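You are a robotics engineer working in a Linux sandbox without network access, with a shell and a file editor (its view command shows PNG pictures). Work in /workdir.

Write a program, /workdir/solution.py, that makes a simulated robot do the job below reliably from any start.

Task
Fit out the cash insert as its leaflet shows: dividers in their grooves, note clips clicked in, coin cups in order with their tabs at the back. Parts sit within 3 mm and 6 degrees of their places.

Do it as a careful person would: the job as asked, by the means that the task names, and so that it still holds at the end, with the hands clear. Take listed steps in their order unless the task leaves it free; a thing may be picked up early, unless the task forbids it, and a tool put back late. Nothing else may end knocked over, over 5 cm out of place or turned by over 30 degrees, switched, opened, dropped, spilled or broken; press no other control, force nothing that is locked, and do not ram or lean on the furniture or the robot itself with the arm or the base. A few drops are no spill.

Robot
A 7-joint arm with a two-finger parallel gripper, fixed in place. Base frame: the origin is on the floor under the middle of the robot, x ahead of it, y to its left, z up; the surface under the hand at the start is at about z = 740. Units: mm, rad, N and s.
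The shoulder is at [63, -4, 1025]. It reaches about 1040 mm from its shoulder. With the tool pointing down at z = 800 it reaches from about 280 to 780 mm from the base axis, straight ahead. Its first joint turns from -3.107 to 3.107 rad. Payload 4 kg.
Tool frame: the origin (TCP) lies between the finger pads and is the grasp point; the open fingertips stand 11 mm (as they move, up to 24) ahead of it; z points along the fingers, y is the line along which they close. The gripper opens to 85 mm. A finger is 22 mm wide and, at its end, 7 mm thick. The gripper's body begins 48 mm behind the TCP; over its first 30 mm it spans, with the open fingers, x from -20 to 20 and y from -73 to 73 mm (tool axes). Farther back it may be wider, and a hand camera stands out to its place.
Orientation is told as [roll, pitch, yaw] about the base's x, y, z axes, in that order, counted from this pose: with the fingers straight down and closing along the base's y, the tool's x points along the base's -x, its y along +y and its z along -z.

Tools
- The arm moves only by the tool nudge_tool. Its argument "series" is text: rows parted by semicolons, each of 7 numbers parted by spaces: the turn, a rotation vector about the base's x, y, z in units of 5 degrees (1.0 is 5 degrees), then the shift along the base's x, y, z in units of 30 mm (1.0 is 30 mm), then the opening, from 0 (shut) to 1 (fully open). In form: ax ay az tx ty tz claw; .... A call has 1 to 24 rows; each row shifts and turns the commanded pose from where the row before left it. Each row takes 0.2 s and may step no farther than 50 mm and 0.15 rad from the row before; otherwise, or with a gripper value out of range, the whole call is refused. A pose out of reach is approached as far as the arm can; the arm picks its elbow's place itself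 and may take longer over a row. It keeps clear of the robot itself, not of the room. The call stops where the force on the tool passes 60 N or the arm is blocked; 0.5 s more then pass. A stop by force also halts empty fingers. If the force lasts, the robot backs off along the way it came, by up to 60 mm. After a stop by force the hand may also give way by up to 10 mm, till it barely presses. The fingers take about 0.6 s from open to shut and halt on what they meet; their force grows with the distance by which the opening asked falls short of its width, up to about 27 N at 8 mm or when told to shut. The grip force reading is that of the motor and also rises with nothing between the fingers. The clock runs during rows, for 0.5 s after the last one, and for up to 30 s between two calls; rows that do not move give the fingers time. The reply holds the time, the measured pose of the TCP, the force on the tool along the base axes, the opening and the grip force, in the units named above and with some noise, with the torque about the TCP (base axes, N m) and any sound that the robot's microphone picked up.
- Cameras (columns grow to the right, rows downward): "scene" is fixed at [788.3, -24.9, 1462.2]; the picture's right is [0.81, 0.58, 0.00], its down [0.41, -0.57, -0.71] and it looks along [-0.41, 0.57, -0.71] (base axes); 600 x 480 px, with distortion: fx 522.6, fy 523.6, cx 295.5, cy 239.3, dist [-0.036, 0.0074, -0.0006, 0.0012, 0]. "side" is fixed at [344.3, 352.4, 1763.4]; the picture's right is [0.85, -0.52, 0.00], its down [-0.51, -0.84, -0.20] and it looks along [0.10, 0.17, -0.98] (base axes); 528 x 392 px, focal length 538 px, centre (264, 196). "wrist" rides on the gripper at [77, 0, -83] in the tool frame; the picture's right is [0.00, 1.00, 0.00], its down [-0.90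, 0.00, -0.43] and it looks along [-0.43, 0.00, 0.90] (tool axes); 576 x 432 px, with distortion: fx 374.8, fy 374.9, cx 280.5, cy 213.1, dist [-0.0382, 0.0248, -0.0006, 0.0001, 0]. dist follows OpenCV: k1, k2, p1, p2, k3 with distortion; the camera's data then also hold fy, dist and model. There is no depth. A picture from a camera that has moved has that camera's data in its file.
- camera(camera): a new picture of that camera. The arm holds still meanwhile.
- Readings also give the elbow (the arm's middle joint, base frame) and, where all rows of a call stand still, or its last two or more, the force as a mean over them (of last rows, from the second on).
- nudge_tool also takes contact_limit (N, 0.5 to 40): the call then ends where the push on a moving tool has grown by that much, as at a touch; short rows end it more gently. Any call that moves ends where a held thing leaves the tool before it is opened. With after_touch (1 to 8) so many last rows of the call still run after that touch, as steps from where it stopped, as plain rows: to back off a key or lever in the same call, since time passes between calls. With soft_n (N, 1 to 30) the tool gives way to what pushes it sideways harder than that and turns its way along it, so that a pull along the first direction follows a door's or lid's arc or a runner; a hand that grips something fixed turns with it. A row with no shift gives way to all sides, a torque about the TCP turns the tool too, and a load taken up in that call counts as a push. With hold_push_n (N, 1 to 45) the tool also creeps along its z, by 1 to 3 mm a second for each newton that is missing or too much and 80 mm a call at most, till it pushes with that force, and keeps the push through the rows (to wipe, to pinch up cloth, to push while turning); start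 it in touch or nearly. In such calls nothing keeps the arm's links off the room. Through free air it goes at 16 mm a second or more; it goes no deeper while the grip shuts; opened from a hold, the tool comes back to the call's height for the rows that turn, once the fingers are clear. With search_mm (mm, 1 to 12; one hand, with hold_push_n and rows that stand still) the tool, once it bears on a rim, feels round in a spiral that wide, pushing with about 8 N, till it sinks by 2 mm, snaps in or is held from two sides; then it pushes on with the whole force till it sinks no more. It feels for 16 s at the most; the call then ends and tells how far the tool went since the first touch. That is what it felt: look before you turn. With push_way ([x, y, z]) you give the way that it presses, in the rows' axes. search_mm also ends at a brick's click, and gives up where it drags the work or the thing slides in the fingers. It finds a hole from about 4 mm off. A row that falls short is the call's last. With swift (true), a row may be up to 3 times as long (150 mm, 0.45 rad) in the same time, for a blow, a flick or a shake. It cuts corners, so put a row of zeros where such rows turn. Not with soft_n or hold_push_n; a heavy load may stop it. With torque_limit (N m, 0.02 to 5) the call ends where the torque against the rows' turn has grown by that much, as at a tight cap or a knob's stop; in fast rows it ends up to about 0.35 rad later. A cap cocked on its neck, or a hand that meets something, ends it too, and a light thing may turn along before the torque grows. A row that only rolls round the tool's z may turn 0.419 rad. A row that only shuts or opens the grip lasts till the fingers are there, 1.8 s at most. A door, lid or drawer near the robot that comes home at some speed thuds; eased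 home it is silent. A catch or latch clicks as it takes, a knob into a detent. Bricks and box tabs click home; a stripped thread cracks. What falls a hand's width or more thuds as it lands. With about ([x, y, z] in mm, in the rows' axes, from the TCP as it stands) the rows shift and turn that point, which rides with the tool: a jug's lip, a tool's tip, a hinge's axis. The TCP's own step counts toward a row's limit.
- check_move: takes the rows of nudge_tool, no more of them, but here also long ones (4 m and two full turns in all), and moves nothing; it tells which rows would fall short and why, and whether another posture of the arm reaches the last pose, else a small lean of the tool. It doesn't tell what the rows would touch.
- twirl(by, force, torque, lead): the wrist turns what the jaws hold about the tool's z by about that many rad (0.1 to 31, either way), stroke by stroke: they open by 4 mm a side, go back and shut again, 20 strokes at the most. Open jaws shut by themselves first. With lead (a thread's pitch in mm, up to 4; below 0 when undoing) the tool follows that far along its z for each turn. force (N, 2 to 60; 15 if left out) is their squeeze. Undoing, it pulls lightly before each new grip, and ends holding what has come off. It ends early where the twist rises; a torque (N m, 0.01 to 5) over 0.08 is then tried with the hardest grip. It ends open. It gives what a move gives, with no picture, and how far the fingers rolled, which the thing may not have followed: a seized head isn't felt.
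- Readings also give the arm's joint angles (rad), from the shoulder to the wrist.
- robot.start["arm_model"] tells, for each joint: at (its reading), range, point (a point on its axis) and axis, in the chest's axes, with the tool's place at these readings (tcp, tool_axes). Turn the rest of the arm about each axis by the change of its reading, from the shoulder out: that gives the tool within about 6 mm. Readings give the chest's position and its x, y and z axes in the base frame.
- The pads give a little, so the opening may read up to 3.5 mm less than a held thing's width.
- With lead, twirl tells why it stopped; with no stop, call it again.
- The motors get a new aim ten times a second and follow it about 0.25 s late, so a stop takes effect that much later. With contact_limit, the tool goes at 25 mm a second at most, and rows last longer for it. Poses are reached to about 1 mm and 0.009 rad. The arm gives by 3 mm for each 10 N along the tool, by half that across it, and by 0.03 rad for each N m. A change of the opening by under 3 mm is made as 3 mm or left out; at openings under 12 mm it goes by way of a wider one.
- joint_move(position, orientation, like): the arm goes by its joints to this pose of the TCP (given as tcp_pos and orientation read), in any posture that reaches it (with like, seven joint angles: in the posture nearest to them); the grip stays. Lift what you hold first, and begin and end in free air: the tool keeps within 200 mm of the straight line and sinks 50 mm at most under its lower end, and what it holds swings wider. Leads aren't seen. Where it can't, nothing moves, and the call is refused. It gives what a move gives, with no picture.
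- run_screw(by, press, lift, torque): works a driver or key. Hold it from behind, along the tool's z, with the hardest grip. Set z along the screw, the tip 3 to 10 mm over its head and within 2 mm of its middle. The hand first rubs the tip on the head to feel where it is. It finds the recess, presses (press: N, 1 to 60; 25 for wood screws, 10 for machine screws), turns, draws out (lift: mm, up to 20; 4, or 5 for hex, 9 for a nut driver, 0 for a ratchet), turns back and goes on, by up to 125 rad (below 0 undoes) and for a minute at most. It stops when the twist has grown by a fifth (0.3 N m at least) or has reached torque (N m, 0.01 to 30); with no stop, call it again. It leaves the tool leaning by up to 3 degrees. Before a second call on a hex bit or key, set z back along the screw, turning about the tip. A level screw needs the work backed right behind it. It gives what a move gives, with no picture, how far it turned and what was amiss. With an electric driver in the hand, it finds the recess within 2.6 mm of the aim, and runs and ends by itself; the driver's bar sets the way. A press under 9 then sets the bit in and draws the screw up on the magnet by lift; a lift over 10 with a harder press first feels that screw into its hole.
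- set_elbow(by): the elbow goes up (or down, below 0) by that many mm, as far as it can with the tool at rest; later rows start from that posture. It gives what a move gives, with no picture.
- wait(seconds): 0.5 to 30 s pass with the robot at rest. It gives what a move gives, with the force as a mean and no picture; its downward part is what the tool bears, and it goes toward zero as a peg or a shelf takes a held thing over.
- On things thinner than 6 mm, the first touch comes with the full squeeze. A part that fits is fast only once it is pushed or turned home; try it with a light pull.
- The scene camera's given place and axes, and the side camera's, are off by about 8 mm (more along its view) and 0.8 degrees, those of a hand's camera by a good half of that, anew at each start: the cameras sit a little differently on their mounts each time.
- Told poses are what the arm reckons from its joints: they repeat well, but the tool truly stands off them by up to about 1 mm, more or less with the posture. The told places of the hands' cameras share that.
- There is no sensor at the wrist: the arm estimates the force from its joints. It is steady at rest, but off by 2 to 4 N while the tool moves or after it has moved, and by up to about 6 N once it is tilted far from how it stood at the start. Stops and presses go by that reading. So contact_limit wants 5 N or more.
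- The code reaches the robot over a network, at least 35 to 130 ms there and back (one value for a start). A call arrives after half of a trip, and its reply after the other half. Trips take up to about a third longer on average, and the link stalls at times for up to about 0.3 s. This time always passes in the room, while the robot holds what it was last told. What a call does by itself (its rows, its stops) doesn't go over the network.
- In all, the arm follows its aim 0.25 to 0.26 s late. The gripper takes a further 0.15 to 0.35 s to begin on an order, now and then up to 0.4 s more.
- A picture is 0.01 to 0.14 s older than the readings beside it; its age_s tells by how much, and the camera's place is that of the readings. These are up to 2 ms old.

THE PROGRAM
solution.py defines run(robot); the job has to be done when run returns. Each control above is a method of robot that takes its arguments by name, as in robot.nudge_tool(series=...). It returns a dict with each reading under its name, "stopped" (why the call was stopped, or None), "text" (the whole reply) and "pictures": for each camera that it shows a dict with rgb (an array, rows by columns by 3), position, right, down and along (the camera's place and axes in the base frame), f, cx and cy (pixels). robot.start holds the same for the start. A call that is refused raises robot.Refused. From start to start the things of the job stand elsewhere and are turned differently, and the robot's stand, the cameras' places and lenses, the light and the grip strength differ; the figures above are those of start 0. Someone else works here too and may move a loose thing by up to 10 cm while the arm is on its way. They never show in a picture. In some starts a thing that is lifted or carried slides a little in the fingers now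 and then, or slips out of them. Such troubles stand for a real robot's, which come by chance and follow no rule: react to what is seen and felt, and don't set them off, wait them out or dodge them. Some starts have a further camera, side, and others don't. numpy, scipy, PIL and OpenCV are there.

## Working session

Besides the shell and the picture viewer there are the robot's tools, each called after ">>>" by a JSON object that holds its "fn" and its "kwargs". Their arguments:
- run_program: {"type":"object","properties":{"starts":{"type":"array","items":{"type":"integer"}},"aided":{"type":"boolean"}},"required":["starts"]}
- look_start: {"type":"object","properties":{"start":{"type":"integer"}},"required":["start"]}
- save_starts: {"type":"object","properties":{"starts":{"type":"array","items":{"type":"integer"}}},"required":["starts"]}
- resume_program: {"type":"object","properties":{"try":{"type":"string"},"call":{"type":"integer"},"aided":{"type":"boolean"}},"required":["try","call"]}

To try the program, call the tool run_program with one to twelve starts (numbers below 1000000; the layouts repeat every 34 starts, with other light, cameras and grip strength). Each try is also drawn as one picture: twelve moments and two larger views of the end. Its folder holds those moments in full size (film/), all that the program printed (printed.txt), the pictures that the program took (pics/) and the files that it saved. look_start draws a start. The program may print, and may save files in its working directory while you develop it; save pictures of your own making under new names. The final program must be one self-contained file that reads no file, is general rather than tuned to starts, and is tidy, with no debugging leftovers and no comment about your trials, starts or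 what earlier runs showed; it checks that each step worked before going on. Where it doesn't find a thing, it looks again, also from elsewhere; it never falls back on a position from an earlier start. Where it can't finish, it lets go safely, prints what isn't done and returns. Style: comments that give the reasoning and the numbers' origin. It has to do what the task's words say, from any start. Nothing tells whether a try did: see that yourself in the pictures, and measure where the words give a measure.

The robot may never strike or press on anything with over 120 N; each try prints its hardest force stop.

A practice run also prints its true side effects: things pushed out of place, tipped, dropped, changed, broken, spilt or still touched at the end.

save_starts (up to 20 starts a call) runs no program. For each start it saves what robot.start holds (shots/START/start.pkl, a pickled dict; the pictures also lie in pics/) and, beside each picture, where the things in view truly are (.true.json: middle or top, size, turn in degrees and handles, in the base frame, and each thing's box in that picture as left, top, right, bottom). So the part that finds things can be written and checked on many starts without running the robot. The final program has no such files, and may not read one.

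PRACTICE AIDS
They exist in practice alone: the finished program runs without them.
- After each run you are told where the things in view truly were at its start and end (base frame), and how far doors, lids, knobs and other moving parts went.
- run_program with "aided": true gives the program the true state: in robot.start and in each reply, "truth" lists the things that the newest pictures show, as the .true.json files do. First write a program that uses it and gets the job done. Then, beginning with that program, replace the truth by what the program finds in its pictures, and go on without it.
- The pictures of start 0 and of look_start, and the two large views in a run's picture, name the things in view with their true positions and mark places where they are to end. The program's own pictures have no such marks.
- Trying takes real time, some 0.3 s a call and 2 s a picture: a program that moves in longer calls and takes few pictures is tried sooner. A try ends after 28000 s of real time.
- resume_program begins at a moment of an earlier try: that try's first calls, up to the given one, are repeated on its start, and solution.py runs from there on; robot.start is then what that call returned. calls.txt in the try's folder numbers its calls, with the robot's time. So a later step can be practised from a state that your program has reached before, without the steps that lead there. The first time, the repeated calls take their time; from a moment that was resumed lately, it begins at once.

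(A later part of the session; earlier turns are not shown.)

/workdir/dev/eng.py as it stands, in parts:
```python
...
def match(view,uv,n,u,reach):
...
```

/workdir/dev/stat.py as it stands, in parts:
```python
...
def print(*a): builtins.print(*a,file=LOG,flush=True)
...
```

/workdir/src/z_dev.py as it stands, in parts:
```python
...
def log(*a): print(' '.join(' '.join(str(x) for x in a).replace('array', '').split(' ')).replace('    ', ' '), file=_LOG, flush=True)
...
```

>>> {"fn": "run_program", "kwargs": {"starts": [1,16,3,8], "aided": true}}

```text
start 1: the program ran to its end; ended at 2175 s after 1140 calls; force stops 0; side effects: none; picture: runs/018_start1/film.png
truly, at the start (base frame, mm): spare cash insert middle [305.0, 511.0, 760.0], turned -42.0 degrees; note divider middle [562.0, 449.0, 769.0], turned -47.0 degrees; note divider middle [595.0, 414.0, 769.0], turned -47.0 degrees; note divider middle [628.0, 379.0, 769.0], turned -47.0 degrees; coin cup middle [48.0, 679.0, 769.0], turned -40.0 degrees; coin cup middle [178.0, 836.0, 769.0], turned -40.0 degrees; coin cup middle [176.0, 708.0, 769.0], turned -40.0 degrees; coin cup middle [110.0, 628.0, 769.0], turned -40.0 degrees; coin cup middle [115.0, 759.0, 769.0], turned -40.0 degrees; note clip middle [448.0, 359.0, 770.0], turned -47.0 degrees; note clip middle [475.0, 330.0, 770.0], turned -47.0 degrees; note clip middle [502.0, 301.0, 770.0], turned -47.0 degrees; note clip middle [529.0, 271.0, 770.0], turned -47.0 degrees; narrow parts tray middle [536.0, 360.0, 759.0], turned -47.0 degrees
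truly, at the end (base frame, mm): spare cash insert middle [305.0, 511.0, 760.0], turned -42.0 degrees; note divider middle [276.0, 579.0, 771.0], turned -42.0 degrees; note divider middle [552.0, 520.0, 741.0], turned -51.0 degrees; note divider middle [327.0, 535.0, 771.0], turned -42.0 degrees; coin cup middle [171.0, 522.0, 771.0], turned -41.0 degrees; coin cup middle [211.0, 484.0, 771.0], turned -42.0 degrees; coin cup middle [251.0, 451.0, 771.0], turned -43.0 degrees; coin cup middle [291.0, 415.0, 771.0], turned -41.0 degrees; coin cup middle [331.0, 380.0, 771.0], turned -42.0 degrees; note clip middle [381.0, 546.0, 774.0], turned -42.0 degrees; note clip middle [390.0, 376.0, 750.0], turned 134.0 degrees; note clip middle [332.0, 590.0, 774.0], turned -41.0 degrees; note clip middle [282.0, 635.0, 774.0], turned -42.0 degrees; narrow parts tray middle [145.0, 734.0, 746.0], turned -40.0 degrees; cash insert leaflet middle [589.0, 746.0, 873.0], turned -40.0 degrees; narrow parts tray middle [534.0, 345.0, 759.0], turned -49.0 degrees
Not in place: divider 3, note clip 4

start 16: the program ran to its end; ended at 4244 s after 2510 calls; force stops 1, the hardest at 60 N; side effects: none; picture: runs/018_start16/film.png
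truly, at the start (base frame, mm): spare cash insert middle [484.0, 402.0, 760.0], turned -144.0 degrees; note divider middle [672.0, 291.0, 769.0], turned -43.0 degrees; note divider middle [707.0, 258.0, 769.0], turned -43.0 degrees; note divider middle [742.0, 225.0, 769.0], turned -43.0 degrees; coin cup middle [190.0, 541.0, 769.0], turned -46.0 degrees; coin cup middle [337.0, 682.0, 769.0], turned -46.0 degrees; coin cup middle [321.0, 555.0, 769.0], turned -46.0 degrees; coin cup middle [246.0, 483.0, 769.0], turned -46.0 degrees; coin cup middle [265.0, 613.0, 769.0], turned -46.0 degrees; note clip middle [564.0, 192.0, 770.0], turned -43.0 degrees; note clip middle [594.0, 165.0, 770.0], turned -43.0 degrees; note clip middle [623.0, 138.0, 770.0], turned -43.0 degrees; note clip middle [652.0, 110.0, 770.0], turned -43.0 degrees; narrow parts tray middle [653.0, 199.0, 759.0], turned -43.0 degrees
truly, at the end (base frame, mm): spare cash insert middle [475.0, 399.0, 760.0], turned -145.0 degrees; note divider middle [510.0, 394.0, 761.0], turned 125.0 degrees; note divider middle [492.0, 373.0, 771.0], turned -145.0 degrees; note divider middle [548.0, 411.0, 771.0], turned -145.0 degrees; coin cup middle [517.0, 525.0, 771.0], turned -145.0 degrees; coin cup middle [474.0, 496.0, 771.0], turned -145.0 degrees; coin cup middle [429.0, 466.0, 771.0], turned -146.0 degrees; coin cup middle [386.0, 435.0, 771.0], turned -146.0 degrees; coin cup middle [342.0, 406.0, 771.0], turned -145.0 degrees; note clip middle [601.0, 392.0, 774.0], turned -146.0 degrees; note clip middle [546.0, 354.0, 780.0], turned -145.0 degrees; note clip middle [491.0, 316.0, 774.0], turned -145.0 degrees; note clip middle [437.0, 279.0, 774.0], turned -146.0 degrees; narrow parts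 tray middle [293.0, 584.0, 746.0], turned -46.0 degrees; cash insert leaflet middle [769.0, 651.0, 873.0], turned -45.0 degrees; narrow parts tray middle [653.0, 199.0, 759.0], turned -43.0 degrees
truly, parts that move: minus key slides from 0 (shut) to 3 (open) mm: -0 at the start, -0 to -0 on the way, -0 at the end; void key slides from 0 (shut) to 3 (open) mm: -0 at the start, -0 to -0 on the way, -0 at the end; drawer lock key turns from 0 (shut) to 90 (open) degrees: 0 at the start, 0 to 0 on the way, 0 at the end
Not in place: divider 3, note clip 2

start 3: the program ran to its end; ended at 2409 s after 1251 calls; force stops 1, the hardest at 60 N; side effects: none; picture: runs/018_start3/film.png
truly, at the start (base frame, mm): spare cash insert middle [390.0, 538.0, 760.0], turned -46.0 degrees; note divider middle [554.0, 402.0, 769.0], turned -37.0 degrees; note divider middle [593.0, 374.0, 769.0], turned -37.0 degrees; note divider middle [631.0, 345.0, 769.0], turned -37.0 degrees; coin cup middle [78.0, 677.0, 769.0], turned -45.0 degrees; coin cup middle [223.0, 821.0, 769.0], turned -45.0 degrees; coin cup middle [208.0, 693.0, 769.0], turned -45.0 degrees; coin cup middle [135.0, 620.0, 769.0], turned -45.0 degrees; coin cup middle [152.0, 750.0, 769.0], turned -45.0 degrees; note clip middle [457.0, 293.0, 770.0], turned -37.0 degrees; note clip middle [489.0, 269.0, 770.0], turned -37.0 degrees; note clip middle [521.0, 245.0, 770.0], turned -37.0 degrees; note clip middle [553.0, 221.0, 770.0], turned -37.0 degrees; narrow parts tray middle [545.0, 310.0, 759.0], turned -37.0 degrees
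truly, at the end (base frame, mm): spare cash insert middle [390.0, 536.0, 760.0], turned -46.0 degrees; note divider middle [442.0, 528.0, 747.0], turned 103.0 degrees; note divider middle [366.0, 605.0, 771.0], turned -46.0 degrees; note divider middle [477.0, 492.0, 747.0], turned -27.0 degrees; coin cup middle [257.0, 557.0, 771.0], turned -46.0 degrees; coin cup middle [293.0, 518.0, 771.0], turned -45.0 degrees; coin cup middle [332.0, 480.0, 771.0], turned -45.0 degrees; coin cup middle [369.0, 443.0, 771.0], turned -46.0 degrees; coin cup middle [406.0, 405.0, 771.0], turned -47.0 degrees; note clip middle [376.0, 662.0, 774.0], turned -46.0 degrees; note clip middle [388.0, 593.0, 758.0], turned -145.0 degrees; note clip middle [569.0, 379.0, 754.0], turned -26.0 degrees; note clip middle [423.0, 614.0, 774.0], turned -46.0 degrees; narrow parts tray middle [180.0, 722.0, 746.0], turned -45.0 degrees; cash insert leaflet middle [644.0, 776.0, 873.0], turned -45.0 degrees; narrow parts tray middle [552.0, 313.0, 759.0], turned -37.0 degrees
truly, parts that move: minus key slides from 0 (shut) to 3 (open) mm: -0 at the start, -0 to -0 on the way, -0 at the end
Not in place: divider 2, divider 3, note clip 3, note clip 4

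start 8: the program ran to its end; ended at 3153 s after 1558 calls; force stops 0; side effects: none; picture: runs/018_start8/film.png
truly, at the start (base frame, mm): spare cash insert middle [364.0, 375.0, 760.0], turned -43.0 degrees; note divider middle [602.0, 303.0, 769.0], turned -40.0 degrees; note divider middle [639.0, 272.0, 769.0], turned -40.0 degrees; note divider middle [675.0, 241.0, 769.0], turned -40.0 degrees; coin cup middle [89.0, 543.0, 769.0], turned -47.0 degrees; coin cup middle [237.0, 683.0, 769.0], turned -47.0 degrees; coin cup middle [219.0, 556.0, 769.0], turned -47.0 degrees; coin cup middle [143.0, 485.0, 769.0], turned -47.0 degrees; coin cup middle [164.0, 614.0, 769.0], turned -47.0 degrees; note clip middle [499.0, 199.0, 770.0], turned -40.0 degrees; note clip middle [530.0, 173.0, 770.0], turned -40.0 degrees; note clip middle [561.0, 148.0, 770.0], turned -40.0 degrees; note clip middle [591.0, 122.0, 770.0], turned -40.0 degrees; narrow parts tray middle [587.0, 211.0, 759.0], turned -40.0 degrees; narrow parts tray middle [192.0, 585.0, 746.0], turned -47.0 degrees
truly, at the end (base frame, mm): spare cash insert middle [366.0, 379.0, 760.0], turned -42.0 degrees; note divider middle [555.0, 313.0, 769.0], turned -32.0 degrees; note divider middle [338.0, 446.0, 771.0], turned -42.0 degrees; note divider middle [573.0, 299.0, 760.0], turned -32.0 degrees; coin cup middle [231.0, 391.0, 771.0], turned -42.0 degrees; coin cup middle [271.0, 354.0, 771.0], turned 139.0 degrees; coin cup middle [312.0, 318.0, 771.0], turned -43.0 degrees; coin cup middle [351.0, 283.0, 771.0], turned -43.0 degrees; coin cup middle [390.0, 247.0, 771.0], turned -43.0 degrees; note clip middle [344.0, 503.0, 774.0], turned -43.0 degrees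; note clip middle [437.0, 332.0, 756.0], turned 175.0 degrees; note clip middle [612.0, 189.0, 760.0], turned -19.0 degrees; note clip middle [442.0, 413.0, 774.0], turned -42.0 degrees; narrow parts tray middle [192.0, 585.0, 746.0], turned -47.0 degrees; cash insert leaflet middle [570.0, 654.0, 873.0], turned -51.0 degrees; narrow parts tray middle [555.0, 219.0, 759.0], turned -32.0 degrees
truly, parts that move: minus key slides from 0 (shut) to 3 (open) mm: -0 at the start, -0 to -0 on the way, -0 at the end
solution.py:1248: UserWarning: Gimbal lock detected. Setting third angle to zero since it is not possible to uniquely determine all angles.
  arm, move = self.arm, self.approach(part, T)
Not in place: divider 2, divider 3, note clip 2, note clip 4, yellow coin cup
```

```bash
cd /workdir; cat > tmp/ev.py <<'E'
import sys,re
L=open('runs/%s/log.txt'%sys.argv[1]).read().splitlines(); pat=sys.argv[2] if len(sys.argv)>2 else ''; n=0; on=False; out=[]; lim=int(sys.argv[3]) if len(sys.argv)>3 else 60
blocks=[]
for l in L:
    m=re.match(r' *#(\d+)',l)
    if m: n=int(m[1]); continue
    if l.startswith('=='): blocks.append([l]); continue
    if not blocks: continue
    l=re.sub(r'\[ +','[',re.sub(r' +',' ',l.strip()))
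    if re.match(r'[A-Z]{2,}|plan|home\?|fell',l):
        if l.startswith('AGAIN'): continue
        if l.startswith('home?') and blocks[-1][0][3:] not in l: continue
        blocks[-1].append('  #%d %s'%(n,l[:130]))
for b in blocks:
    if pat in b[0] and len(b)>3: print('\n'.join(b[:lim]))
E
python3 tmp/ev.py 018_start1 "" 22
```

```text
== divider 1
  #18 plan 0 home tilts [0.1 0.1]
  #27 LETFALL carry 0.21
  #28 DROPPED
  #37 TRACE 1.26 0.5 [518.9 457.9 740.9] [-51.5 89. 81.5] TRUE [0.2 -0.7 0.5] tilt 90 z 741.0
  #37 LATER
  #41 plan 0 home tilts [0.1 0.1]
  #65 home? divider 1 0.9 [-0.2 0.1 0.2] [0.1 0.1 -0.1] TRUE [-1. -0.3 0.1] tilt 0 z 771.0
== divider 3
  #103 TRACE 1.31 0.57 [518.9 457.9 740.5] [27.5 -88.4 -74.6] TRUE [-0.1 0.6 0.5] tilt 90 z 741.0
  #103 DRAG
  #114 TRACE 1.37 0.59 [525.8 460.2 740.7] [-44.9 88.8 87.3] TRUE [0.1 -0.2 0.2] tilt 90 z 741.0
  #114 DRAG
  #125 TRACE 1.35 0.58 [530.3 461.2 740.7] [-40.1 88.9 91.6] TRUE [0.1 0.5 0.5] tilt 90 z 741.0
  #125 DRAG
  #136 TRACE 1.35 0.59 [534.9 462.7 740.8] [46.4 -89. -95.3] TRUE [-0.1 0. 0.6] tilt 90 z 741.0
  #136 DRAG
  #147 TRACE 1.34 0.6 [541.3 464.2 739.6] [17.1 -87.7 -66.5] TRUE [0.4 0.5 0.6] tilt 90 z 741.0
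  #147 DRAG
  #160 SURVEY ['cli', 'cli', 'cli', 'cli', 'whi', 'yel', 'gre', 'blu', 'red']
  #160 SWEEP
  #166 TRACE 0.56 0.23 [524.1 493.8 793. ] [-35.6 -62.5 -39.5] TRUE [-41.6 18.3 -52. ] tilt 90 z 741.0
  #172 TRACE 1.37 0.61 [547.1 467.2 741. ] [41.5 -88.8 -91.3] TRUE [-0.4 0.4 0.5] tilt 90 z 741.0
  #172 DRAG
  #183 TRACE 1.34 0.6 [551.6 468. 740.2] [20.3 -88.1 -70.7] TRUE [0. -0. 1.] tilt 90 z 741.0
  #183 DRAG
  #194 TRACE 1.36 0.6 [556.8 469.6 740.1] [20.3 -88.4 -71.1] TRUE [0.2 0.6 0.8] tilt 90 z 741.0
  #194 DRAG
  #205 TRACE 1.34 0.59 [562.3 472. 740.1] [-31.3 88.7 97.5] TRUE [-0.3 0.2 0.8] tilt 90 z 741.0
  #205 DRAG
== note clip 2
  #252 plan 0 home tilts [0.16 0.1 ]
  #261 LETFALL carry 0.09
  #262 DROPPED
  #271 TRACE 1.17 0.63 [485. 435.4 761. ] [154.8 -0.4 135.6] TRUE [0.7 -0.3 0.8] tilt 154 z 750.0
  #271 LATER
  #275 plan 0 home tilts [0.16 0.1 ]
  #298 home? note clip 2 0.61 [0.2 0.3 0.9] [0.4 -0.8 0. ] TRUE [-0.2 -0.5 -0.2] tilt 0 z 774.0
== note clip 3
  #302 plan 0 home tilts [0.16 0.1 ]
  #311 LETFALL carry 0.16
  #312 DROPPED
  #321 TRACE 1.22 0.49 [466.9 419.6 751.6] [-21.3 44.2 -33.3] TRUE [0.3 0.2 -1.4] tilt 48 z 756.0
  #321 plan 0 home tilts [0.78 0.25]
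  #328 MISSED
  #334 TRACE 1.25 0.55 [463.6 422.1 751.7] [-21.9 52.4 -35.7] TRUE [-1. 0.1 -0.8] tilt 55 z 757.0
  #334 LATER
  #344 TRACE 1.15 0.6 [483.6 460.2 760.5] [154.6 1. 125.9] TRUE [0.6 -0.2 0.2] tilt 154 z 750.0
  #344 DRAG
  #355 TRACE 1.07 0.58 [484.5 460.7 760.1] [155.1 0.1 127. ] TRUE [0.7 -0.2 0.1] tilt 154 z 750.0
  #355 LATER
  #365 TRACE 1.34 0.61 [464.2 422.3 751.4] [-21.7 48.8 -35.5] TRUE [-1. -0.4 -0.9] tilt 51 z 757.0
  #365 plan 0 home tilts [0.85 0.45]
  #372 MISSED
  #378 TRACE 1.34 0.62 [456.3 429.2 751.1] [-21.6 40.9 -36.4] TRUE [-0.4 0.4 -0.3] tilt 45 z 757.0
  #378 plan 0 home tilts [0.73 0.2 ]
  #385 MISSED
  #395 TRACE 1.28 0.54 [454.8 430.8 751.6] [-23.5 36.7 -41.9] TRUE [-0.3 -0.1 -0. ] tilt 41 z 759.0
  #395 plan 0 home tilts [0.64 0.4 ]
  #402 MISSED
== note clip 4
  #465 SURVEY ['whi', 'yel', 'gre', 'blu', 'red']
  #465 SWEEP
  #471 TRACE 0.67 0.3 [552.7 486.1 774.6] [-16.4 29.2 -82.5] TRUE [33.9 -65.9 -33.9] tilt 154 z 750.0
  #477 TRACE 0.92 0.48 [472.6 472.2 760.4] [154.7 -0.2 137.4] TRUE [1. -0.3 0.1] tilt 154 z 750.0
  #477 DRAG
  #488 TRACE 1.05 0.52 [470.6 464.6 760.5] [155.3 -1.1 142. ] TRUE [0.6 -0.8 0.4] tilt 154 z 750.0
  #488 DRAG
  #499 TRACE 1.06 0.49 [471.9 462.1 739. ] [-26.2 -2.7 -40.4] TRUE [-2.2 -0.5 0.2] tilt 154 z 750.0
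  #499 DRAG
  #510 TRACE 1.07 0.55 [468. 461.5 760.3] [155.1 -1.1 139.2] TRUE [0.7 -0.8 0.1] tilt 154 z 750.0
  #510 DRAG
  #521 TRACE 1.05 0.52 [461.4 453.9 760.7] [155.2 -2.4 138.5] TRUE [0.6 -0.8 0.6] tilt 154 z 750.0
  #521 DRAG
  #534 SURVEY ['cli', 'cli', 'whi', 'yel', 'gre', 'blu', 'red']
  #544 TRACE 0.89 0.36 [462.4 453.6 760.4] [155.3 0.5 138.9] TRUE [1. -1.1 0.1] tilt 154 z 750.0
  #544 DRAG
  #555 TRACE 1.07 0.52 [454.5 444.7 760. ] [155.5 -1.1 136.1] TRUE [1. -0.4 0.1] tilt 154 z 750.0
  #555 LATER
  #559 plan 0 home tilts [0.15 0.1 ]
  #561 MISSED
  #567 TRACE 1.08 0.54 [454.5 444.7 760.2] [155.2 -0.7 136.1] TRUE [1.1 -0.5 0.2] tilt 154 z 750.0
== white coin cup
  #598 plan 0 home tilts [0.1 0.1]
  #607 LETFALL carry 0.40
  #608 DROPPED
  #617 TRACE 1.12 0.35 [93.3 628.4 773.5] [0. -0.7 -51.6] TRUE [-0.3 0.2 0.5] tilt 0 z 799.0
  #617 plan 0 home tilts [0.1 0.1]
  #640 home? white coin cup 0.76 [-0.4 -0.2 -0.8] [-0.1 0.3 -0.8] TRUE [-1. -0.3 0.8] tilt 0 z 771.0
== yellow coin cup
  #644 plan 0 home tilts [0.7 0.7]
  #653 LETFALL early 30
  #654 DROPPED
  #663 TRACE 1.19 0.45 [182.9 838.7 744. ] [0. -0.1 -39.7] TRUE [-0.9 -0.3 0. ] tilt 0 z 769.0
  #663 plan 0 home tilts [0.7 0.7]
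  #687 UNWIND [1.246, 0.103, 0.072, 1.606, -0.016, 1.131, 0.03]
  #689 home? yellow coin cup 0.81 [0.2 0.6 -0.4] [-0. 0. -0.1] TRUE [-0.7 0.2 0.9] tilt 0 z 771.0
== green coin cup
  #693 plan 0 home tilts [0.2 0.2]
  #702 LETFALL early 43
  #703 DROPPED
  #712 TRACE 0.94 0.41 [180.8 712.9 744. ] [-0.6 -0.4 -40.7] TRUE [-1.1 0. -0. ] tilt 0 z 769.0
  #712 plan 0 home tilts [0.24 0.25]
  #719 DROPPED
  #728 TRACE 0.96 0.41 [183. 714.6 744.1] [-0.7 -0.9 -41.4] TRUE [-0.5 0.7 -0. ] tilt 0 z 769.0
  #728 plan 0 home tilts [0.24 0.25]
  #751 home? green coin cup 0.61 [-0.2 0.2 -0.1] [-0.1 0.4 -1. ] TRUE [-1. 0.4 0.3] tilt 0 z 771.0
== blue coin cup
  #755 plan 0 home tilts [0.1 0.1]
  #764 LETFALL carry 0.70
  #765 DROPPED
  #774 TRACE 1.01 0.43 [221.5 494. 788.5] [44.5 -43.1 -43.5] TRUE [-0.1 0.4 0.7] tilt 58 z 802.0
  #774 plan 0 home tilts [0.84 0.35]
  #797 home? blue coin cup 0.71 [0.5 0.9 -0.1] [0.2 0.5 -0.1] TRUE [-0.7 0.3 0.6] tilt 0 z 771.0
== red coin cup
  #801 plan 0 home tilts [0.4 0.4]
  #810 LETFALL early 26
  #811 DROPPED
  #820 TRACE 1.15 0.46 [125.2 764. 743.5] [-0.1 0. -47.8] TRUE [-0.1 -0.2 0.5] tilt 0 z 769.0
  #820 plan 0 home tilts [0.45 0.45]
  #843 home? red coin cup 0.71 [0.6 0.5 -0.7] [0.1 0.6 -0.2] TRUE [-1.3 0.3 0.5] tilt 0 z 771.0
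  #847 home? red coin cup 0.8 [0.4 0.9 -0.2] [0.3 0.4 0. ] TRUE [-0.8 0.3 0.5] tilt 0 z 771.0
== divider 3
  #855 SURVEY ['div', 'cli']
  #865 TRACE 0.48 0.25 [272. 330.6 883. ] [92.6 -13.4 -134.5] TRUE [-205.2 -61.6 82.1] tilt 0 z 771.0
  #865 NOT SEEN
  #865 SWEEP
  #871 TRACE 0.43 0.15 [355.5 532.8 771.5] [106.5 28.3 104.6] TRUE [8.5 -3.9 -52.1] tilt 0 z 771.0
  #877 TRACE 1.28 0.57 [554.3 497.9 740.1] [16.6 -88. -65.3] TRUE [-0. -0.4 0.8] tilt 90 z 741.0
  #877 DRAG
  #888 TRACE 1.33 0.6 [559.5 498.7 739.7] [15. -87.6 -65. ] TRUE [0.2 -0.2 0.4] tilt 90 z 741.0
  #888 DRAG
  #899 TRACE 1.36 0.59 [563.6 499.7 740.3] [22.3 -88.9 -72.7] TRUE [0.2 0.2 1.2] tilt 90 z 741.0
  #899 plan 9 [135.4 55. 73.1] [90. 6.3 0. ] tilts [0.61 0.86]
  #906 MISSED
  #912 TRACE 1.35 0.61 [563.7 499.9 740.5] [29.5 -88.6 -79.8] TRUE [-0. 0. 1.1] tilt 90 z 741.0
  #912 plan 9 [-58.2 -39.9 73.1] [90. -6.3 90. ] tilts [0.66 1.03]
  #919 MISSED
  #925 TRACE 1.33 0.59 [563.6 500. 740.8] [33. -88.4 -83.2] TRUE [-0.4 0. 1. ] tilt 90 z 741.0
  #925 plan 9 [-58.2 -39.9 73.1] [90. -6.3 90. ] tilts [0.67 1.03]
  #932 MISSED
  #940 SURVEY []
  #940 SWEEP
  #946 TRACE 0.49 0.15 [480.9 565.6 796.8] [51.9 40.6 35.6] TRUE [57. -66.1 19.3] tilt 90 z 741.0
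== note clip 4
  #1017 SURVEY []
  #1017 SWEEP
  #1023 TRACE 0.7 0.19 [446.5 435.6 752.6] [-22.9 40.1 1.9] TRUE [-15.1 17.7 -15.1] tilt 158 z 753.0
  #1029 TRACE 0.92 0.36 [457. 437.6 750.4] [21.4 -8.8 -130.9] TRUE [39.7 31.1 3.9] tilt 158 z 753.0
  #1029 DRAG
  #1040 TRACE 1.01 0.49 [446. 430.2 760.3] [155. -0.7 135.7] TRUE [0.2 -0.6 0.1] tilt 154 z 750.0
  #1040 DRAG
  #1051 TRACE 1.1 0.58 [445.7 429.3 760.4] [154.9 -1. 134.2] TRUE [0.3 -0.5 0.2] tilt 154 z 750.0
  #1051 DRAG
  #1062 TRACE 1.13 0.62 [439.9 424.5 761. ] [159.5 -0.1 138.2] TRUE [0.9 -0.8 0.5] tilt 158 z 753.0
  #1062 DRAG
  #1073 TRACE 1.17 0.63 [432.7 416.4 760.6] [159.3 0.7 137.8] TRUE [0.6 -0.5 0.1] tilt 158 z 753.0
  #1073 DRAG
  #1086 SURVEY ['cli']
  #1090 plan 0 home tilts [0.15 0.1 ]
  #1092 MISSED
  #1098 TRACE 1.2 0.62 [430. 413.7 760.7] [159.7 -0.2 137.2] TRUE [0.8 -0.3 0.5] tilt 158 z 753.0
  #1098 DRAG
  #1109 TRACE 1.09 0.59 [424.7 411.1 760.1] [155.2 -2. 141.5] TRUE [0.5 -0.3 0.1] tilt 154 z 750.0
  #1109 DRAG
  #1120 TRACE 1.07 0.59 [424.8 410.2 760.5] [154.9 1.2 140.3] TRUE [0.4 -0.6 0.2] tilt 154 z 750.0
```

View /workdir/runs/018_start1/film.png

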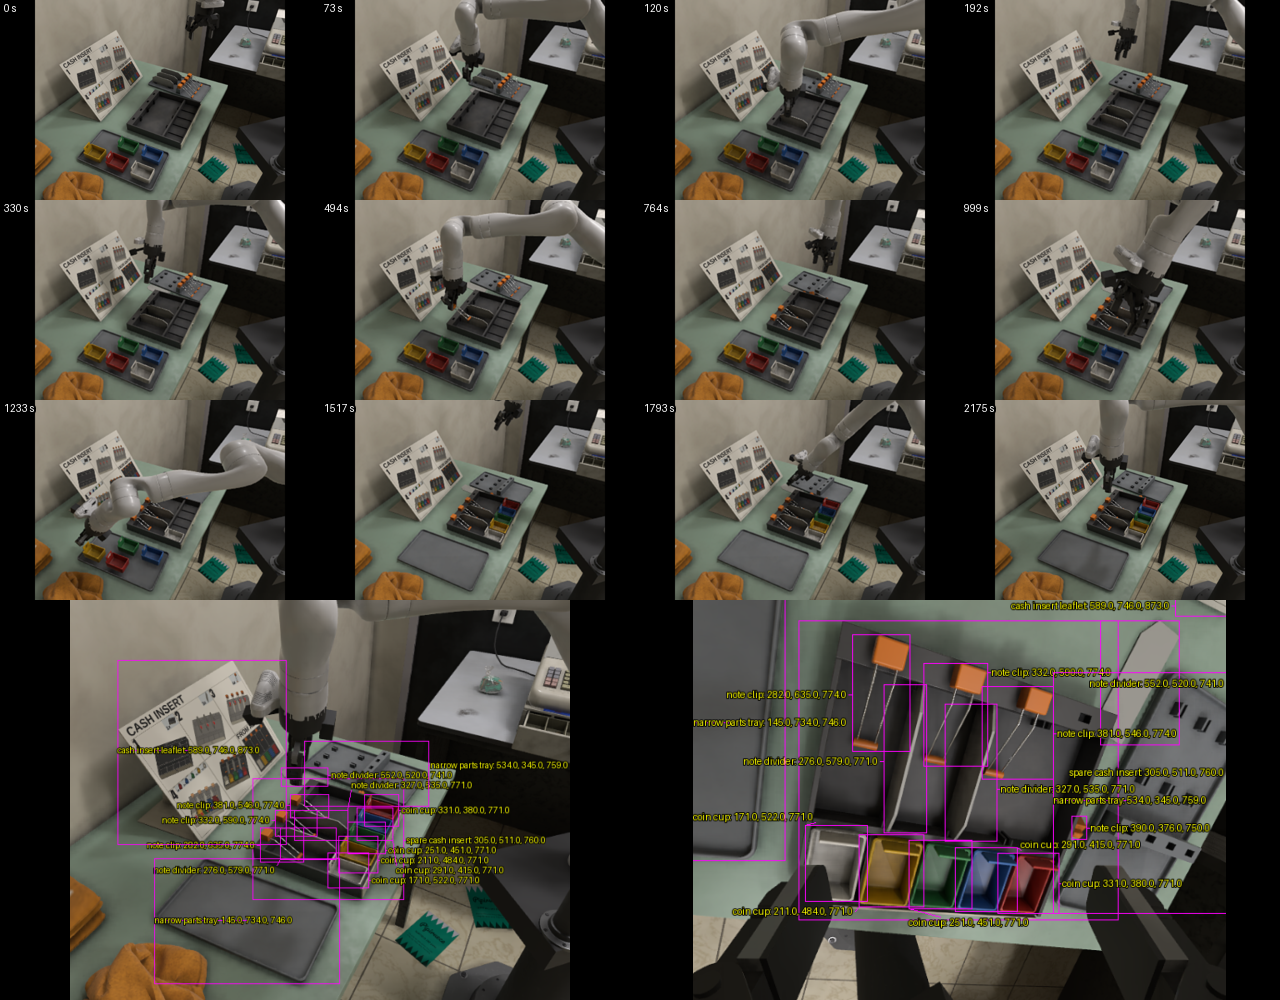

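```bash
cd /workdir; sed -i "s/blocks\[-1\].append('  #%d %s'%(n,l\[:130\]))/l=re.sub(r'TRUE \\\\[(.*)\\\\] tilt (\\\\d+) z (\\\\d+).*',lambda m:'err %.0f tilt %s z %s'%(sum(float(x)**2 for x in m[1].split())**.5,m[2],m[3]),l); l=re.sub(r'(-?\\\\d\\\\d+)\\\\.\\\\d*',r'\\\\1',l)\n        if re.match('DROPPED|MISSED|DRAG|LATER|SWEEP|plan|NO',l): blocks[-1][-1]+=' > '+l\n        else: blocks[-1].append('  #%d %s'%(n,l[:130]))/" tmp/ev.py; python3 tmp/ev.py 018_start3 "" 9 | grep -v SURVEY | head -75
```

```text
== divider 3 > plan 0 home tilts [0.1 0.1] > plan 0 home tilts [0.1 0.1]
  #108 LETFALL carry 0.77 > DROPPED
  #118 TRACE 1.36 0.47 [498 471 747] [-31 89 103] err 1 tilt 90 z 747 > DRAG
  #129 TRACE 1.31 0.44 [498 471 747] [36 -89 -80] err 1 tilt 90 z 747 > DRAG
  #140 TRACE 1.3 0.39 [498 471 746] [25 -89 -70] err 1 tilt 90 z 747 > DRAG
  #151 TRACE 1.34 0.46 [498 472 747] [-28 89 106] err 1 tilt 90 z 747 > DRAG
  #170 TRACE 1.31 0.38 [498 472 747] [-30 89 105 ] err 1 tilt 90 z 747 > DRAG
  #181 TRACE 1.31 0.43 [498 472 747 ] [19 -89 -64] err 1 tilt 90 z 747 > DRAG
== note clip 2 > plan 0 home tilts [0.26 0.2 ]
  #278 LETFALL carry 0.98 > DROPPED
  #288 TRACE 1.11 0.51 [403 603 756] [-41 -87 -11] err 1 tilt 90 z 758 > LATER > plan 0 home tilts [0.26 0.2 ]
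  #323 TRACE 1.36 0.63 [447 641 782] [-5.4 0.7 -45] err 1 tilt 5 z 780 > plan 0 home tilts [0.21 0.3 ]
  #348 PRESS
== note clip 3 > plan 0 home tilts [0.21 0.15]
  #369 LETFALL carry 0.06 > DROPPED
  #379 TRACE 1.3 0.66 [545 342 753] [-19 9.5 151] err 6 tilt 154 z 754 > plan 0 home tilts [0.25 0.15] > MISSED
  #388 TRACE 1.29 0.62 [545 344 764] [154 -1.2 -28] err 1 tilt 154 z 754 > LATER
  #398 TRACE 0.92 0.43 [413 614 755] [-45 -87 -5.2] err 2 tilt 90 z 758 > DRAG
  #408 TRACE 1.04 0.5 [413 614 755] [-116 -88 66] err 2 tilt 90 z 758 > LATER
  #418 TRACE 1.3 0.62 [545 343 764] [154 -0.7 -28] err 1 tilt 154 z 754 > DRAG
  #429 TRACE 1.25 0.6 [547 343 754] [-18 8.2 150] err 6 tilt 154 z 754 > plan 0 home tilts [0.15 0.35] > MISSED > plan 0 home tilts [0.2 0.15] > MISSED
  #445 TRACE 1.01 0.52 [412 615 755] [-41 -86 -8.9] err 2 tilt 90 z 758 > DRAG
== note clip 4
  #493 TRACE 0.97 0.52 [413 615 757] [165 -78 145 ] err 2 tilt 90 z 758 > DRAG
  #503 TRACE 1.03 0.47 [412 616 756] [-78 -88 28] err 1 tilt 90 z 758 > DRAG
  #513 TRACE 1.05 0.48 [412 616 756 ] [-139 -88 88 ] err 2 tilt 90 z 758 > DRAG
  #523 TRACE 1.02 0.49 [412 615 755] [-96 -89 45 ] err 2 tilt 90 z 758 > DRAG
  #533 TRACE 1.0 0.45 [413 615 756] [170 -85 135] err 2 tilt 90 z 758 > DRAG
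  #551 TRACE 1.08 0.53 [412 616 755 ] [-39 -85 -15] err 2 tilt 90 z 758 > DRAG
== divider 2
  #771 TRACE 1.0 0.34 [473 681 737 ] [-13 -30 -133] err 145 tilt 0 z 771 > DRAG
  #782 TRACE 0.82 0.32 [555 675 745] [180 -20 43] err 196 tilt 90 z 747 > DRAG
  #792 TRACE 0.81 0.34 [574 708 742] [-179 72 -134] err 247 tilt 90 z 747 > DRAG
  #801 TRACE 0.94 0.35 [542 732 737] [13 29 44] err 231 tilt 0 z 771 > DRAG
  #812 TRACE 0.95 0.36 [542 733 737] [-13 -29 -134] err 231 tilt 0 z 771 > DRAG
  #831 TRACE 1.32 0.38 [497 472 747] [44 -89 -89] err 1 tilt 90 z 747 > DRAG
== divider 3
  #894 TRACE 1.33 0.38 [496 473 747] [-41 89 93] err 1 tilt 90 z 747 > DRAG
  #905 TRACE 1.33 0.42 [495 474 746] [45 -89 -90] err 0 tilt 90 z 747 > DRAG
  #916 TRACE 1.21 0.41 [495 475 746] [-12 -88 -31] err 1 tilt 90 z 747 > DRAG
  #927 TRACE 1.24 0.38 [495 475 746] [-6.7 -89 -37] err 1 tilt 90 z 747 > DRAG
  #938 TRACE 1.27 0.41 [495 475 746] [-7.3 -88 -37] err 1 tilt 90 z 747 > DRAG
  #957 TRACE 1.32 0.38 [495 474 747 ] [10 -89 -54] err 1 tilt 90 z 747 > DRAG
== note clip 3
  #1020 TRACE 1.1 0.51 [411 620 755 ] [-33 -84 -20] err 2 tilt 90 z 758 > DRAG
  #1030 TRACE 0.98 0.47 [412 619 755] [-107 -89 52] err 2 tilt 90 z 758 > DRAG
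  #1040 TRACE 0.98 0.47 [412 619 755] [-162 -88 108] err 2 tilt 90 z 758 > DRAG
  #1050 TRACE 0.99 0.48 [412 619 756] [-160 -88 105] err 1 tilt 90 z 758 > DRAG
  #1060 TRACE 0.94 0.43 [412 619 755] [-47 -87 -6.9] err 2 tilt 90 z 758 > DRAG
  #1078 TRACE 1.08 0.54 [412 620 755] [-38 -86 -15] err 1 tilt 90 z 758 > DRAG
== note clip 4
  #1140 TRACE 1.24 0.63 [547 344 765 ] [154 -1. -29] err 1 tilt 154 z 754 > DRAG
  #1151 TRACE 1.26 0.6 [548 344 764] [154 -0.8 -29] err 1 tilt 154 z 754 > DRAG
  #1162 TRACE 1.28 0.62 [549 345 764] [154 0. -26] err 1 tilt 154 z 754 > DRAG
  #1173 TRACE 1.28 0.62 [551 345 764] [154 -1.3 -24] err 0 tilt 154 z 754 > DRAG
  #1184 TRACE 1.26 0.59 [552 346 764] [154 -0.2 -25] err 1 tilt 154 z 754 > DRAG
  #1203 TRACE 1.05 0.49 [412 619 755] [-34 -85 -19] err 2 tilt 90 z 758 > DRAG
```

```bash
cd /workdir; python3 tmp/ev.py 018_start8 "" 7 | grep -v SURVEY | head -62 | cut -c1-190
```

```text
== divider 2 > plan 0 home tilts [0.1 0.1] > MISSED
  #82 TRACE 1.33 0.54 [628 274 745] [-0.3 -58 -39] err 2 tilt 55 z 760 > DRAG
  #93 TRACE 1.29 0.51 [628 275 744] [-1.3 51 139] err 1 tilt 55 z 760 > DRAG
  #104 TRACE 1.32 0.5 [627 275 744] [-1.1 51 139] err 1 tilt 55 z 760 > DRAG
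  #115 TRACE 1.3 0.49 [626 276 744] [1.1 -51 -40] err 1 tilt 55 z 760 > DRAG
  #145 TRACE 1.33 0.55 [624 276 745 ] [-0.1 -58 -38] err 2 tilt 55 z 760 > DRAG
== divider 3
  #208 TRACE 1.35 0.57 [619 279 745] [-0.4 -58 -37] err 2 tilt 55 z 760 > DRAG
  #219 TRACE 1.31 0.53 [618 279 745 ] [1.5 -51 -38] err 1 tilt 55 z 760 > DRAG
  #230 TRACE 1.31 0.49 [617 280 744] [1.1 -51 -38] err 1 tilt 55 z 760 > DRAG
  #241 TRACE 1.28 0.49 [617 280 744] [-1.2 51 141] err 1 tilt 55 z 760 > DRAG
== note clip 3 > plan 0 home tilts [0.16 0.1 ]
  #401 LETFALL carry 0.11 > DROPPED
  #411 TRACE 0.8 0.34 [595 201 756] [-111 84 -44] err 1 tilt 90 z 760 > LATER > plan 0 home tilts [0.15 0.1 ]
  #433 BLOCKED [-1.1 0.9 3.5] [-7. 2.2 -0.1]
  #440 BLOCKED [0.8 1.4 2.9] [-6. -1.6 0.5]
  #447 BLOCKED [3.4 1.3 1.7] [1.7 -0.1 0.2]
  #461 PRESS
== note clip 4
  #479 TRACE 1.12 0.56 [596 202 757] [-98 84 -32] err 1 tilt 90 z 760 > DRAG
  #490 TRACE 1.13 0.58 [596 201 757 ] [-98 84 -32] err 1 tilt 90 z 760 > DRAG
  #501 TRACE 1.15 0.58 [596 201 757] [-99 84 -33 ] err 1 tilt 90 z 760 > DRAG
  #512 TRACE 1.17 0.6 [597 200 757] [-100 84 -34] err 1 tilt 90 z 760 > DRAG
  #523 TRACE 1.15 0.59 [597 200 757] [-95 84 -29] err 1 tilt 90 z 760 > DRAG
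== white coin cup > plan 0 home tilts [0.1 0.1]
  #608 LETFALL carry 0.37 > DROPPED
  #618 TRACE 1.14 0.36 [179 462 759] [-34 0.8 -133] err 1 tilt 34 z 780 > plan 3 [-106 -81 26 ] [0. 0. 0.] tilts [0.3 0.3]
  #645 TRACE 1.12 0.26 [233 389 745] [0. 0.8 -43] err 1 tilt 0 z 771
== yellow coin cup > plan 0 home tilts [0.15 0.15]
  #658 LETFALL carry 0.47 > DROPPED
  #668 TRACE 1.02 0.49 [267 536 774] [151 74 124] err 2 tilt 106 z 769 > plan 4 [-78 -81 51 ] [-0. 90 0.] tilts [0.41 0.62]
  #694 TRACE 1.11 0.4 [254 368 775] [-179 77 140] err 1 tilt 103 z 771 > DRAG
  #704 TRACE 1.11 0.41 [253 368 776] [179 76 139] err 1 tilt 103 z 771 > DRAG
  #714 TRACE 1.07 0.4 [253 368 776] [179 76 138] err 1 tilt 103 z 771 > DRAG
== green coin cup > plan 0 home tilts [0.1 0.1]
  #789 LETFALL carry 0.44 > DROPPED
  #799 TRACE 0.72 0.33 [254 472 761] [47 -85 -95 ] err 4 tilt 82 z 767
  #817 TRACE 0.93 0.46 [253 472 764] [6. -83 -53] err 1 tilt 82 z 767 > plan 1 home tilts [0.52 0.95]
== divider 2 > plan 0 home tilts [0.15 0.15] > MISSED
  #919 TRACE 1.3 0.52 [611 281 745] [1.1 -51 -36] err 1 tilt 55 z 760 > DRAG
  #930 TRACE 1.29 0.49 [610 281 744] [-1. 51 143] err 1 tilt 55 z 760 > DRAG
  #941 TRACE 1.23 0.48 [610 282 744] [1.1 -51 -36] err 1 tilt 55 z 760 > DRAG
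  #952 TRACE 1.3 0.48 [608 282 744] [-1. 51 143] err 1 tilt 55 z 760 > DRAG
  #982 TRACE 1.34 0.56 [605 283 744] [-1.2 51 144] err 1 tilt 55 z 760 > DRAG
== divider 3
  #1049 TRACE 1.35 0.56 [600 284 745 ] [1.1 -51 -34] err 1 tilt 55 z 760 > DRAG
  #1060 TRACE 1.33 0.52 [599 285 744] [1. -51 -34] err 1 tilt 55 z 760 > DRAG
  #1071 TRACE 1.31 0.5 [598 285 744] [1.3 -51 -34] err 1 tilt 55 z 760 > DRAG
  #1082 TRACE 1.32 0.51 [597 285 744] [1.1 -51 -34] err 1 tilt 55 z 760 > DRAG
== note clip 2
  #1164 TRACE 0.96 0.41 [444 368 741] [-27 -0.2 -10] err 4 tilt 154 z 756 > plan 0 home tilts [0.18 0.3 ] > plan 0 home tilts [0.18 0.3 ] > MISSED
  #1179 TRACE 1.14 0.56 [441 371 766] [154 1.1 170] err 1 tilt 154 z 756 > DRAG
  #1190 TRACE 1.17 0.57 [441 370 766] [154 0.1 170] err 1 tilt 154 z 756 > DRAG
  #1201 TRACE 1.18 0.6 [441 370 766] [154 3.8 170] err 0 tilt 154 z 756 > DRAG
  #1212 TRACE 1.19 0.58 [441 370 766] [154 -1.5 171] err 0 tilt 154 z 756 > DRAG
== note clip 4
  #1296 TRACE 0.94 0.5 [440 369 766] [154 2.3 173] err 0 tilt 154 z 756 > DRAG
  #1307 TRACE 1.17 0.57 [441 369 766] [154 0.8 172] err 0 tilt 154 z 756 > DRAG
  #1318 TRACE 1.18 0.58 [441 369 766] [154 -0.3 173] err 1 tilt 154 z 756 > DRAG
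  #1329 TRACE 1.19 0.58 [441 369 767] [154 2.4 173] err 1 tilt 154 z 756 > DRAG
  #1340 TRACE 1.17 0.57 [441 369 766] [154 -0.2 173] err 0 tilt 154 z 756 > DRAG
== yellow coin cup
```

```bash
cd /workdir; python3 tmp/ev.py 018_start16 "" 9 | grep -v SURVEY | head -50 | cut -c1-190; grep -h "60 N\|passed" runs/018*/log.txt | cut -c1-250
```

```text
== divider 3 > plan 0 home tilts [0.1 0.1]
  #83 LETFALL carry 0.68 > DROPPED
  #93 TRACE 1.3 0.51 [464 303 771] [131 -70 124] err 1 tilt 102 z 766 > plan 4 [135 5. 73] [90 -6.3 180 ] tilts [0.58 0.66] > MISSED
  #106 TRACE 1.29 0.47 [464 303 771] [-131 70 -55] err 0 tilt 102 z 766 > plan 3 [-58 101 73] [90 6.3 90 ] tilts [0.88 0.86]
  #132 TRACE 0.5 0.32 [559 331 916] [87 -1.1 -57] err 111 tilt 90 z 813
  #146 TRACE 0.74 0.22 [615 551 760 ] [-26 -7.7 -130] err 149 tilt 0 z 771
  #152 TRACE 0.82 0.29 [779 411 690] [96 10 -135] err 223 tilt 0 z 771 > DRAG
  #153 fell short (6.933286081776847, 0.005606970191695674) clock: 306
== note clip 2 > plan 0 home tilts [0.16 0.1 ]
  #340 BLOCKED [-0.1 1.3 2.6] [-6.1 -0. -0.2]
  #347 BLOCKED [-0.1 1.2 2.1] [-6.1 0.1 -0.1]
  #354 BLOCKED [-0.5 1.4 3.1] [-5.9 -0.3 -0.3]
  #361 BLOCKED [-0.2 1.2 2.7] [-5.6 -0.1 -0.1]
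  #381 TRACE 1.18 0.65 [576 329 781] [-5.6 1.2 -143] err 1 tilt 6 z 779 > plan 0 home tilts [0.02 0.1 ]
  #399 BLOCKED [-0.3 0.5 1.9] [-5.1 0.1 -0.1]
  #406 BLOCKED [-0.2 0.6 2. ] [-5.2 0.6 -0.1]
  #420 PRESS
== yellow coin cup > plan 0 home tilts [0.3 0.3]
  #659 LETFALL early 42 > DROPPED
  #669 TRACE 1.19 0.45 [341 690 743] [-0.3 0.3 -46] err 1 tilt 0 z 769 > plan 0 home tilts [0.3 0.3]
  #685 BLOCKED [-1.4 -0. 33] [0.1 0.5 -0.2]
  #690 BLOCKED [-1.2 -0.6 33] [0.3 -0.1 0.2]
  #695 BLOCKED [-1. -1.1 34 ] [-0.1 -0.1 -0.2]
  #700 BLOCKED [-0.6 -0.8 33] [-0.1 -0.1 0.3]
  #718 TRACE 1.12 0.42 [480 490 766] [28 -8. -146] err 0 tilt 29 z 788 > plan 1 home tilts [0.49 0.2 ]
  #734 BLOCKED [-0.8 0.4 32] [-0.1 -0.1 0. ]
== green coin cup > plan 0 home tilts [0.1 0.1]
  #1125 LETFALL carry 0.98 > DROPPED
  #1135 TRACE 0.95 0.37 [434 463 767] [20 4.3 -140] err 1 tilt 21 z 790 > plan 0 home tilts [0.18 0.2 ]
  #1151 BLOCKED [-1.4 -0.4 33] [-0.4 0.6 0. ]
  #1156 BLOCKED [-1.6 -0.7 33] [-0.5 0.6 0. ]
  #1161 BLOCKED [-1. -0. 33] [-0.8 0.3 0.1]
  #1166 BLOCKED [-1.6 0.3 34 ] [0.4 0.3 -0.4]
  #1184 TRACE 0.95 0.38 [441 463 764] [27 6.3 -136] err 1 tilt 28 z 787 > plan 0 home tilts [0.26 0.25] > plan 0 home tilts [0.26 0.25]
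  #1202 BLOCKED [-1.4 1. 33] [1.7 0.4 -0.1]
== divider 3
  #1675 TRACE 0.95 0.22 [534 419 761] [-86 77 126] err 1 tilt 90 z 762 > DRAG
  #1686 TRACE 0.87 0.26 [498 384 761 ] [-86 -77 -59] err 8 tilt 90 z 762 > DRAG
  #1697 TRACE 1.09 0.3 [534 418 761] [89 -77 -56] err 1 tilt 90 z 762 > DRAG
  #1708 TRACE 1.05 0.26 [534 417 762] [91 -77 -58 ] err 0 tilt 90 z 762 > DRAG
  #1719 TRACE 0.78 0.25 [530 419 763] [-14 32 -154] err 24 tilt 90 z 762
  #1733 TRACE 0.84 0.29 [536 411 759] [-88 74 123] err 6 tilt 90 z 762 > DRAG
== note clip 2
  #1840 TRACE 0.97 0.45 [571 324 783] [-3. 2.4 -142] err 2 tilt 5 z 781 > plan 0 home tilts [0.06 0.1 ]
  #1865 home? note clip 2 0.44 [0.2 0.5 2.7] [-4.9 1.5 0.9] err 1 tilt 7 z 780
  #1871 TRACE 1.23 0.66 [570 324 781] [-5.3 1. -144] err 1 tilt 7 z 780 > plan 0 home tilts [0.02 0.1 ]
  #1889 BLOCKED [0.7 1.4 3.1] [-4.6 0.8 -0.2]
  #1896 BLOCKED [0.6 1.4 3.8] [-4.9 0.1 -0.2]
  #1903 BLOCKED [1.1 1.4 4. ] [-4.4 0.3 -0. ]
  #1910 BLOCKED [1.3 1.4 4.4] [-4.5 0.3 -0.3]
   #1825 t2984 [517.3, 394.3, 794.2] F [0.6, 0.2, 0.4] w 0.0 0.0 {'contact_limit': 10} stopped in row 3: the force on the tool passed its limit at 60 N (the readings are from after the stop); the commanded pose is now the measured one 
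   #793 t1434 [589.2, 721.8, 832.5] F [1.1, 0.2, -0.2] w 0.0 0.0  stopped in row 10: the force on the tool passed its limit at 60 N (the readings are from after the stop); the commanded pose is now the measured one 
```

```bash
cd /workdir; cat > tmp/r13.py <<'E'
import glob,re
for d in sorted(glob.glob('runs/0*_start*')):
    try: L=open(d+'/log.txt').read().splitlines()
    except: continue
    cur='';out=[];fall=False;prev=[]
    for i,l in enumerate(L):
        if l.startswith('=='): cur=l[3:].split(' [')[0].replace('coin ','').replace('note ','')
        m=re.match(r' *slide (\S+)',l)
        if m and abs(float(m[1]))>2: out.append('%s s%s'%(cur,m[1]))
        m=re.match(r' *#(\d+) t(\d+) \[(.*?)\] F .* w (\S+) ',l)
        if m:
            w=float(m[4]); z=float(m[3].split(',')[2])
            if prev and 1.5<prev[-1][0]<40 and w<1 and prev[-1][2]>15 and not any('LETFALL' in x for x in L[max(0,i-2):i+4]): out.append('%s LOST #%s z%.0f->%.0f (from %.0f)'%(cur,m[1],prev[-1][1],z,min(p[1] for p in prev[-3:])))
            prev.append((w,z,float(l.split(' w ')[1].split()[1])))
    if out: print(d[5:],'; '.join(out))
E
python3 tmp/r13.py | cut -c1-260
```

```text
014_start1 divider 2 s4.1
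014_start10 divider 1 s3.1
014_start5 divider 1 s24.3
014_start7 divider 1 s13.0; divider 3 s6.3
014_start9 divider 2 s6.6
015_start1 divider 3 LOST #79 z776->866 (from 776)
017_start7 divider 2 s15.7; divider 3 s16.0; green cup LOST #272 z800->825 (from 799)
```

```bash
cd /workdir; grep -n "survey" runs/018_start8/log.txt | head -2; awk '/== divider 2/{c++} c==1' runs/018_start8/log.txt | head -48 | grep -v " pic" | cut -c1-170; awk '/== divider 1/{c++} c==1' runs/018_start8/log.txt | grep -m8 "sight\|LETF"
```

```text
72:survey ['div', 'div', 'div', 'cli', 'cli', 'cli', 'cli', 'whi', 'yel', 'gre', 'blu', 'red']
== divider 2
   #66 t126 [641.5, 273.6, 917.1] F [1.1, 0.7, 0.3] w 85.2 0.0   
   #68 t129 [596.3, 350.9, 915.8] F [-0.2, 1.4, 1.8] w 85.2 0.0   
  sight divider [599.  305.5 743.8] [ -0. 0.  139.8] 0.44 0.7
  sight divider [630.8 296.9 744. ] [  0.   0. 140.] 0.33 0.14
  sight divider [642.3 453.5 744. ] [ -0. 0.  173.8] 0.26 0.19
  sight divider [578.  281.  743.8] [  0. 0.  139.5] 0.24 0.46
  sight divider [624.5 336.1 743.9] [ -0. 0.  140.3] 0.21 0.44
  sight divider [585.5 256.9 744. ] [  0. 0.  128.6] 0.18 0.11
  sight divider [612.6 455.7 744. ] [ 0.   0.  12.4] 0.17 0.13
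  sight divider [656.6 332.6 744. ] [  0. 0.  145.4] 0.16 0.06
  sight divider [664.6 439.6 744. ] [ 0.  -0.  38.6] 0.16 0.08
  sight divider [566.6 154.7 744. ] [  0.   -0.  167.7] 0.16 0.12
  sight divider [540.9 187.3 744. ] [-0.  -0.  49.5] 0.13 0.18
  sight divider [693.9 405.6 744. ] [ 0.  -0.  39.7] 0.12 0.06
  sight divider [729.8 338.8 744. ] [ 0.  -0.  29.8] 0.1 0.0
  plan 0 home tilts [0.1 0.1]
   #70 t132 [598.7, 305.5, 821.9] F [0.4, 0.1, 1.0] w 20.4 0.1   
  approach [598.9 305.4 743.8] [  0.   -0.  -40.4] 0.62 [-0.01 -0.09 -0.01] TRUE [2.5 0.3 0.2] tilt 6 z 769.0
   #72 t133 [598.8, 304.8, 812.4] F [-0.2, 0.2, 1.6] w 20.4 0.0   
   #73 t135 [599.9, 304.7, 792.7] F [0.6, -0.4, 1.4] w 20.4 0.6 {'contact_limit': 10} stopped in row 5: the force on the tool changed by as much as was asked; the command
   #74 t136 [599.0, 305.8, 793.0] F [0.6, -0.7, 0.1] w 20.4 0.6   
   #75 t137 [598.9, 305.7, 822.8] F [-0.4, 2.5, -1.1] w 20.4 0.1   
   #76 t138 [598.5, 305.6, 872.4] F [0.7, 1.2, 0.0] w 20.4 0.1   
MISSED
AGAIN divider 2
   #77 t140 [647.8, 273.8, 926.2] F [-0.2, 1.5, 0.2] w 85.2 0.1   
   #79 t142 [595.6, 363.1, 925.2] F [0.8, 0.3, 0.1] w 85.2 0.1   
   #81 t144 [601.0, 314.7, 935.4] F [-1.0, 0.3, 0.7] w 85.2 0.1   
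TRACE 1.33 0.54 [628.6 274.7 745.2] [ -0.3 -58.3 -39.5] TRUE [1.8 0.2 0.2] tilt 55 z 760.0
DRAG
   #83 t158 [617.3, 293.8, 829.4] F [-0.3, 0.0, 0.1] w 0.0 35.0   
   #84 t160 [618.2, 293.5, 800.4] F [-0.1, 0.8, 1.9] w 0.0 34.4 {'contact_limit': 10}  
   #85 t162 [618.8, 293.8, 789.6] F [-1.0, -0.8, 3.5] w 0.0 35.2 {'contact_limit': 6} stopped in row 10: the force on the tool changed by as much as was asked; the comman
   #86 t164 [647.8, 293.3, 788.8] F [-0.8, -0.9, 0.5] w 0.0 34.4 {'contact_limit': 10}  
   #87 t166 [648.2, 293.6, 849.2] F [-0.6, 0.4, -0.9] w 0.0 34.6   
AGAIN divider 2
   #88 t168 [659.4, 255.2, 926.3] F [-0.3, 0.2, -0.5] w 84.7 0.2   
   #90 t170 [611.1, 346.7, 924.5] F [-0.7, -0.2, 0.4] w 84.7 0.1   
   #92 t172 [614.9, 296.4, 935.1] F [0.9, 1.9, -0.4] w 84.7 0.1   
  sight divider [639.  272.1 743.9] [ -0. 0.  139.8] 0.62 0.93
  sight divider [675.7 241.1 743.8] [ -0.   -0.  139.8] 0.61 0.92
  sight divider [602.4 303.  743.9] [  0. 0.  139.8] 0.56 0.9
  sight divider [612.6 240.2 743.9] [  0.   -0.  140.8] 0.35 0.46
  sight divider [662.  298.9 743.9] [ -0.  -0. 139.] 0.32 0.44
  sight divider [700.1 270.4 743.9] [  0. 0.  140.5] 0.32 0.42
  sight divider [650.8 211.8 743.9] [ -0. 0.  139.3] 0.32 0.45
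  sight divider [623.9 328.2 743.9] [ -0. 0.  139.5] 0.29 0.36
```

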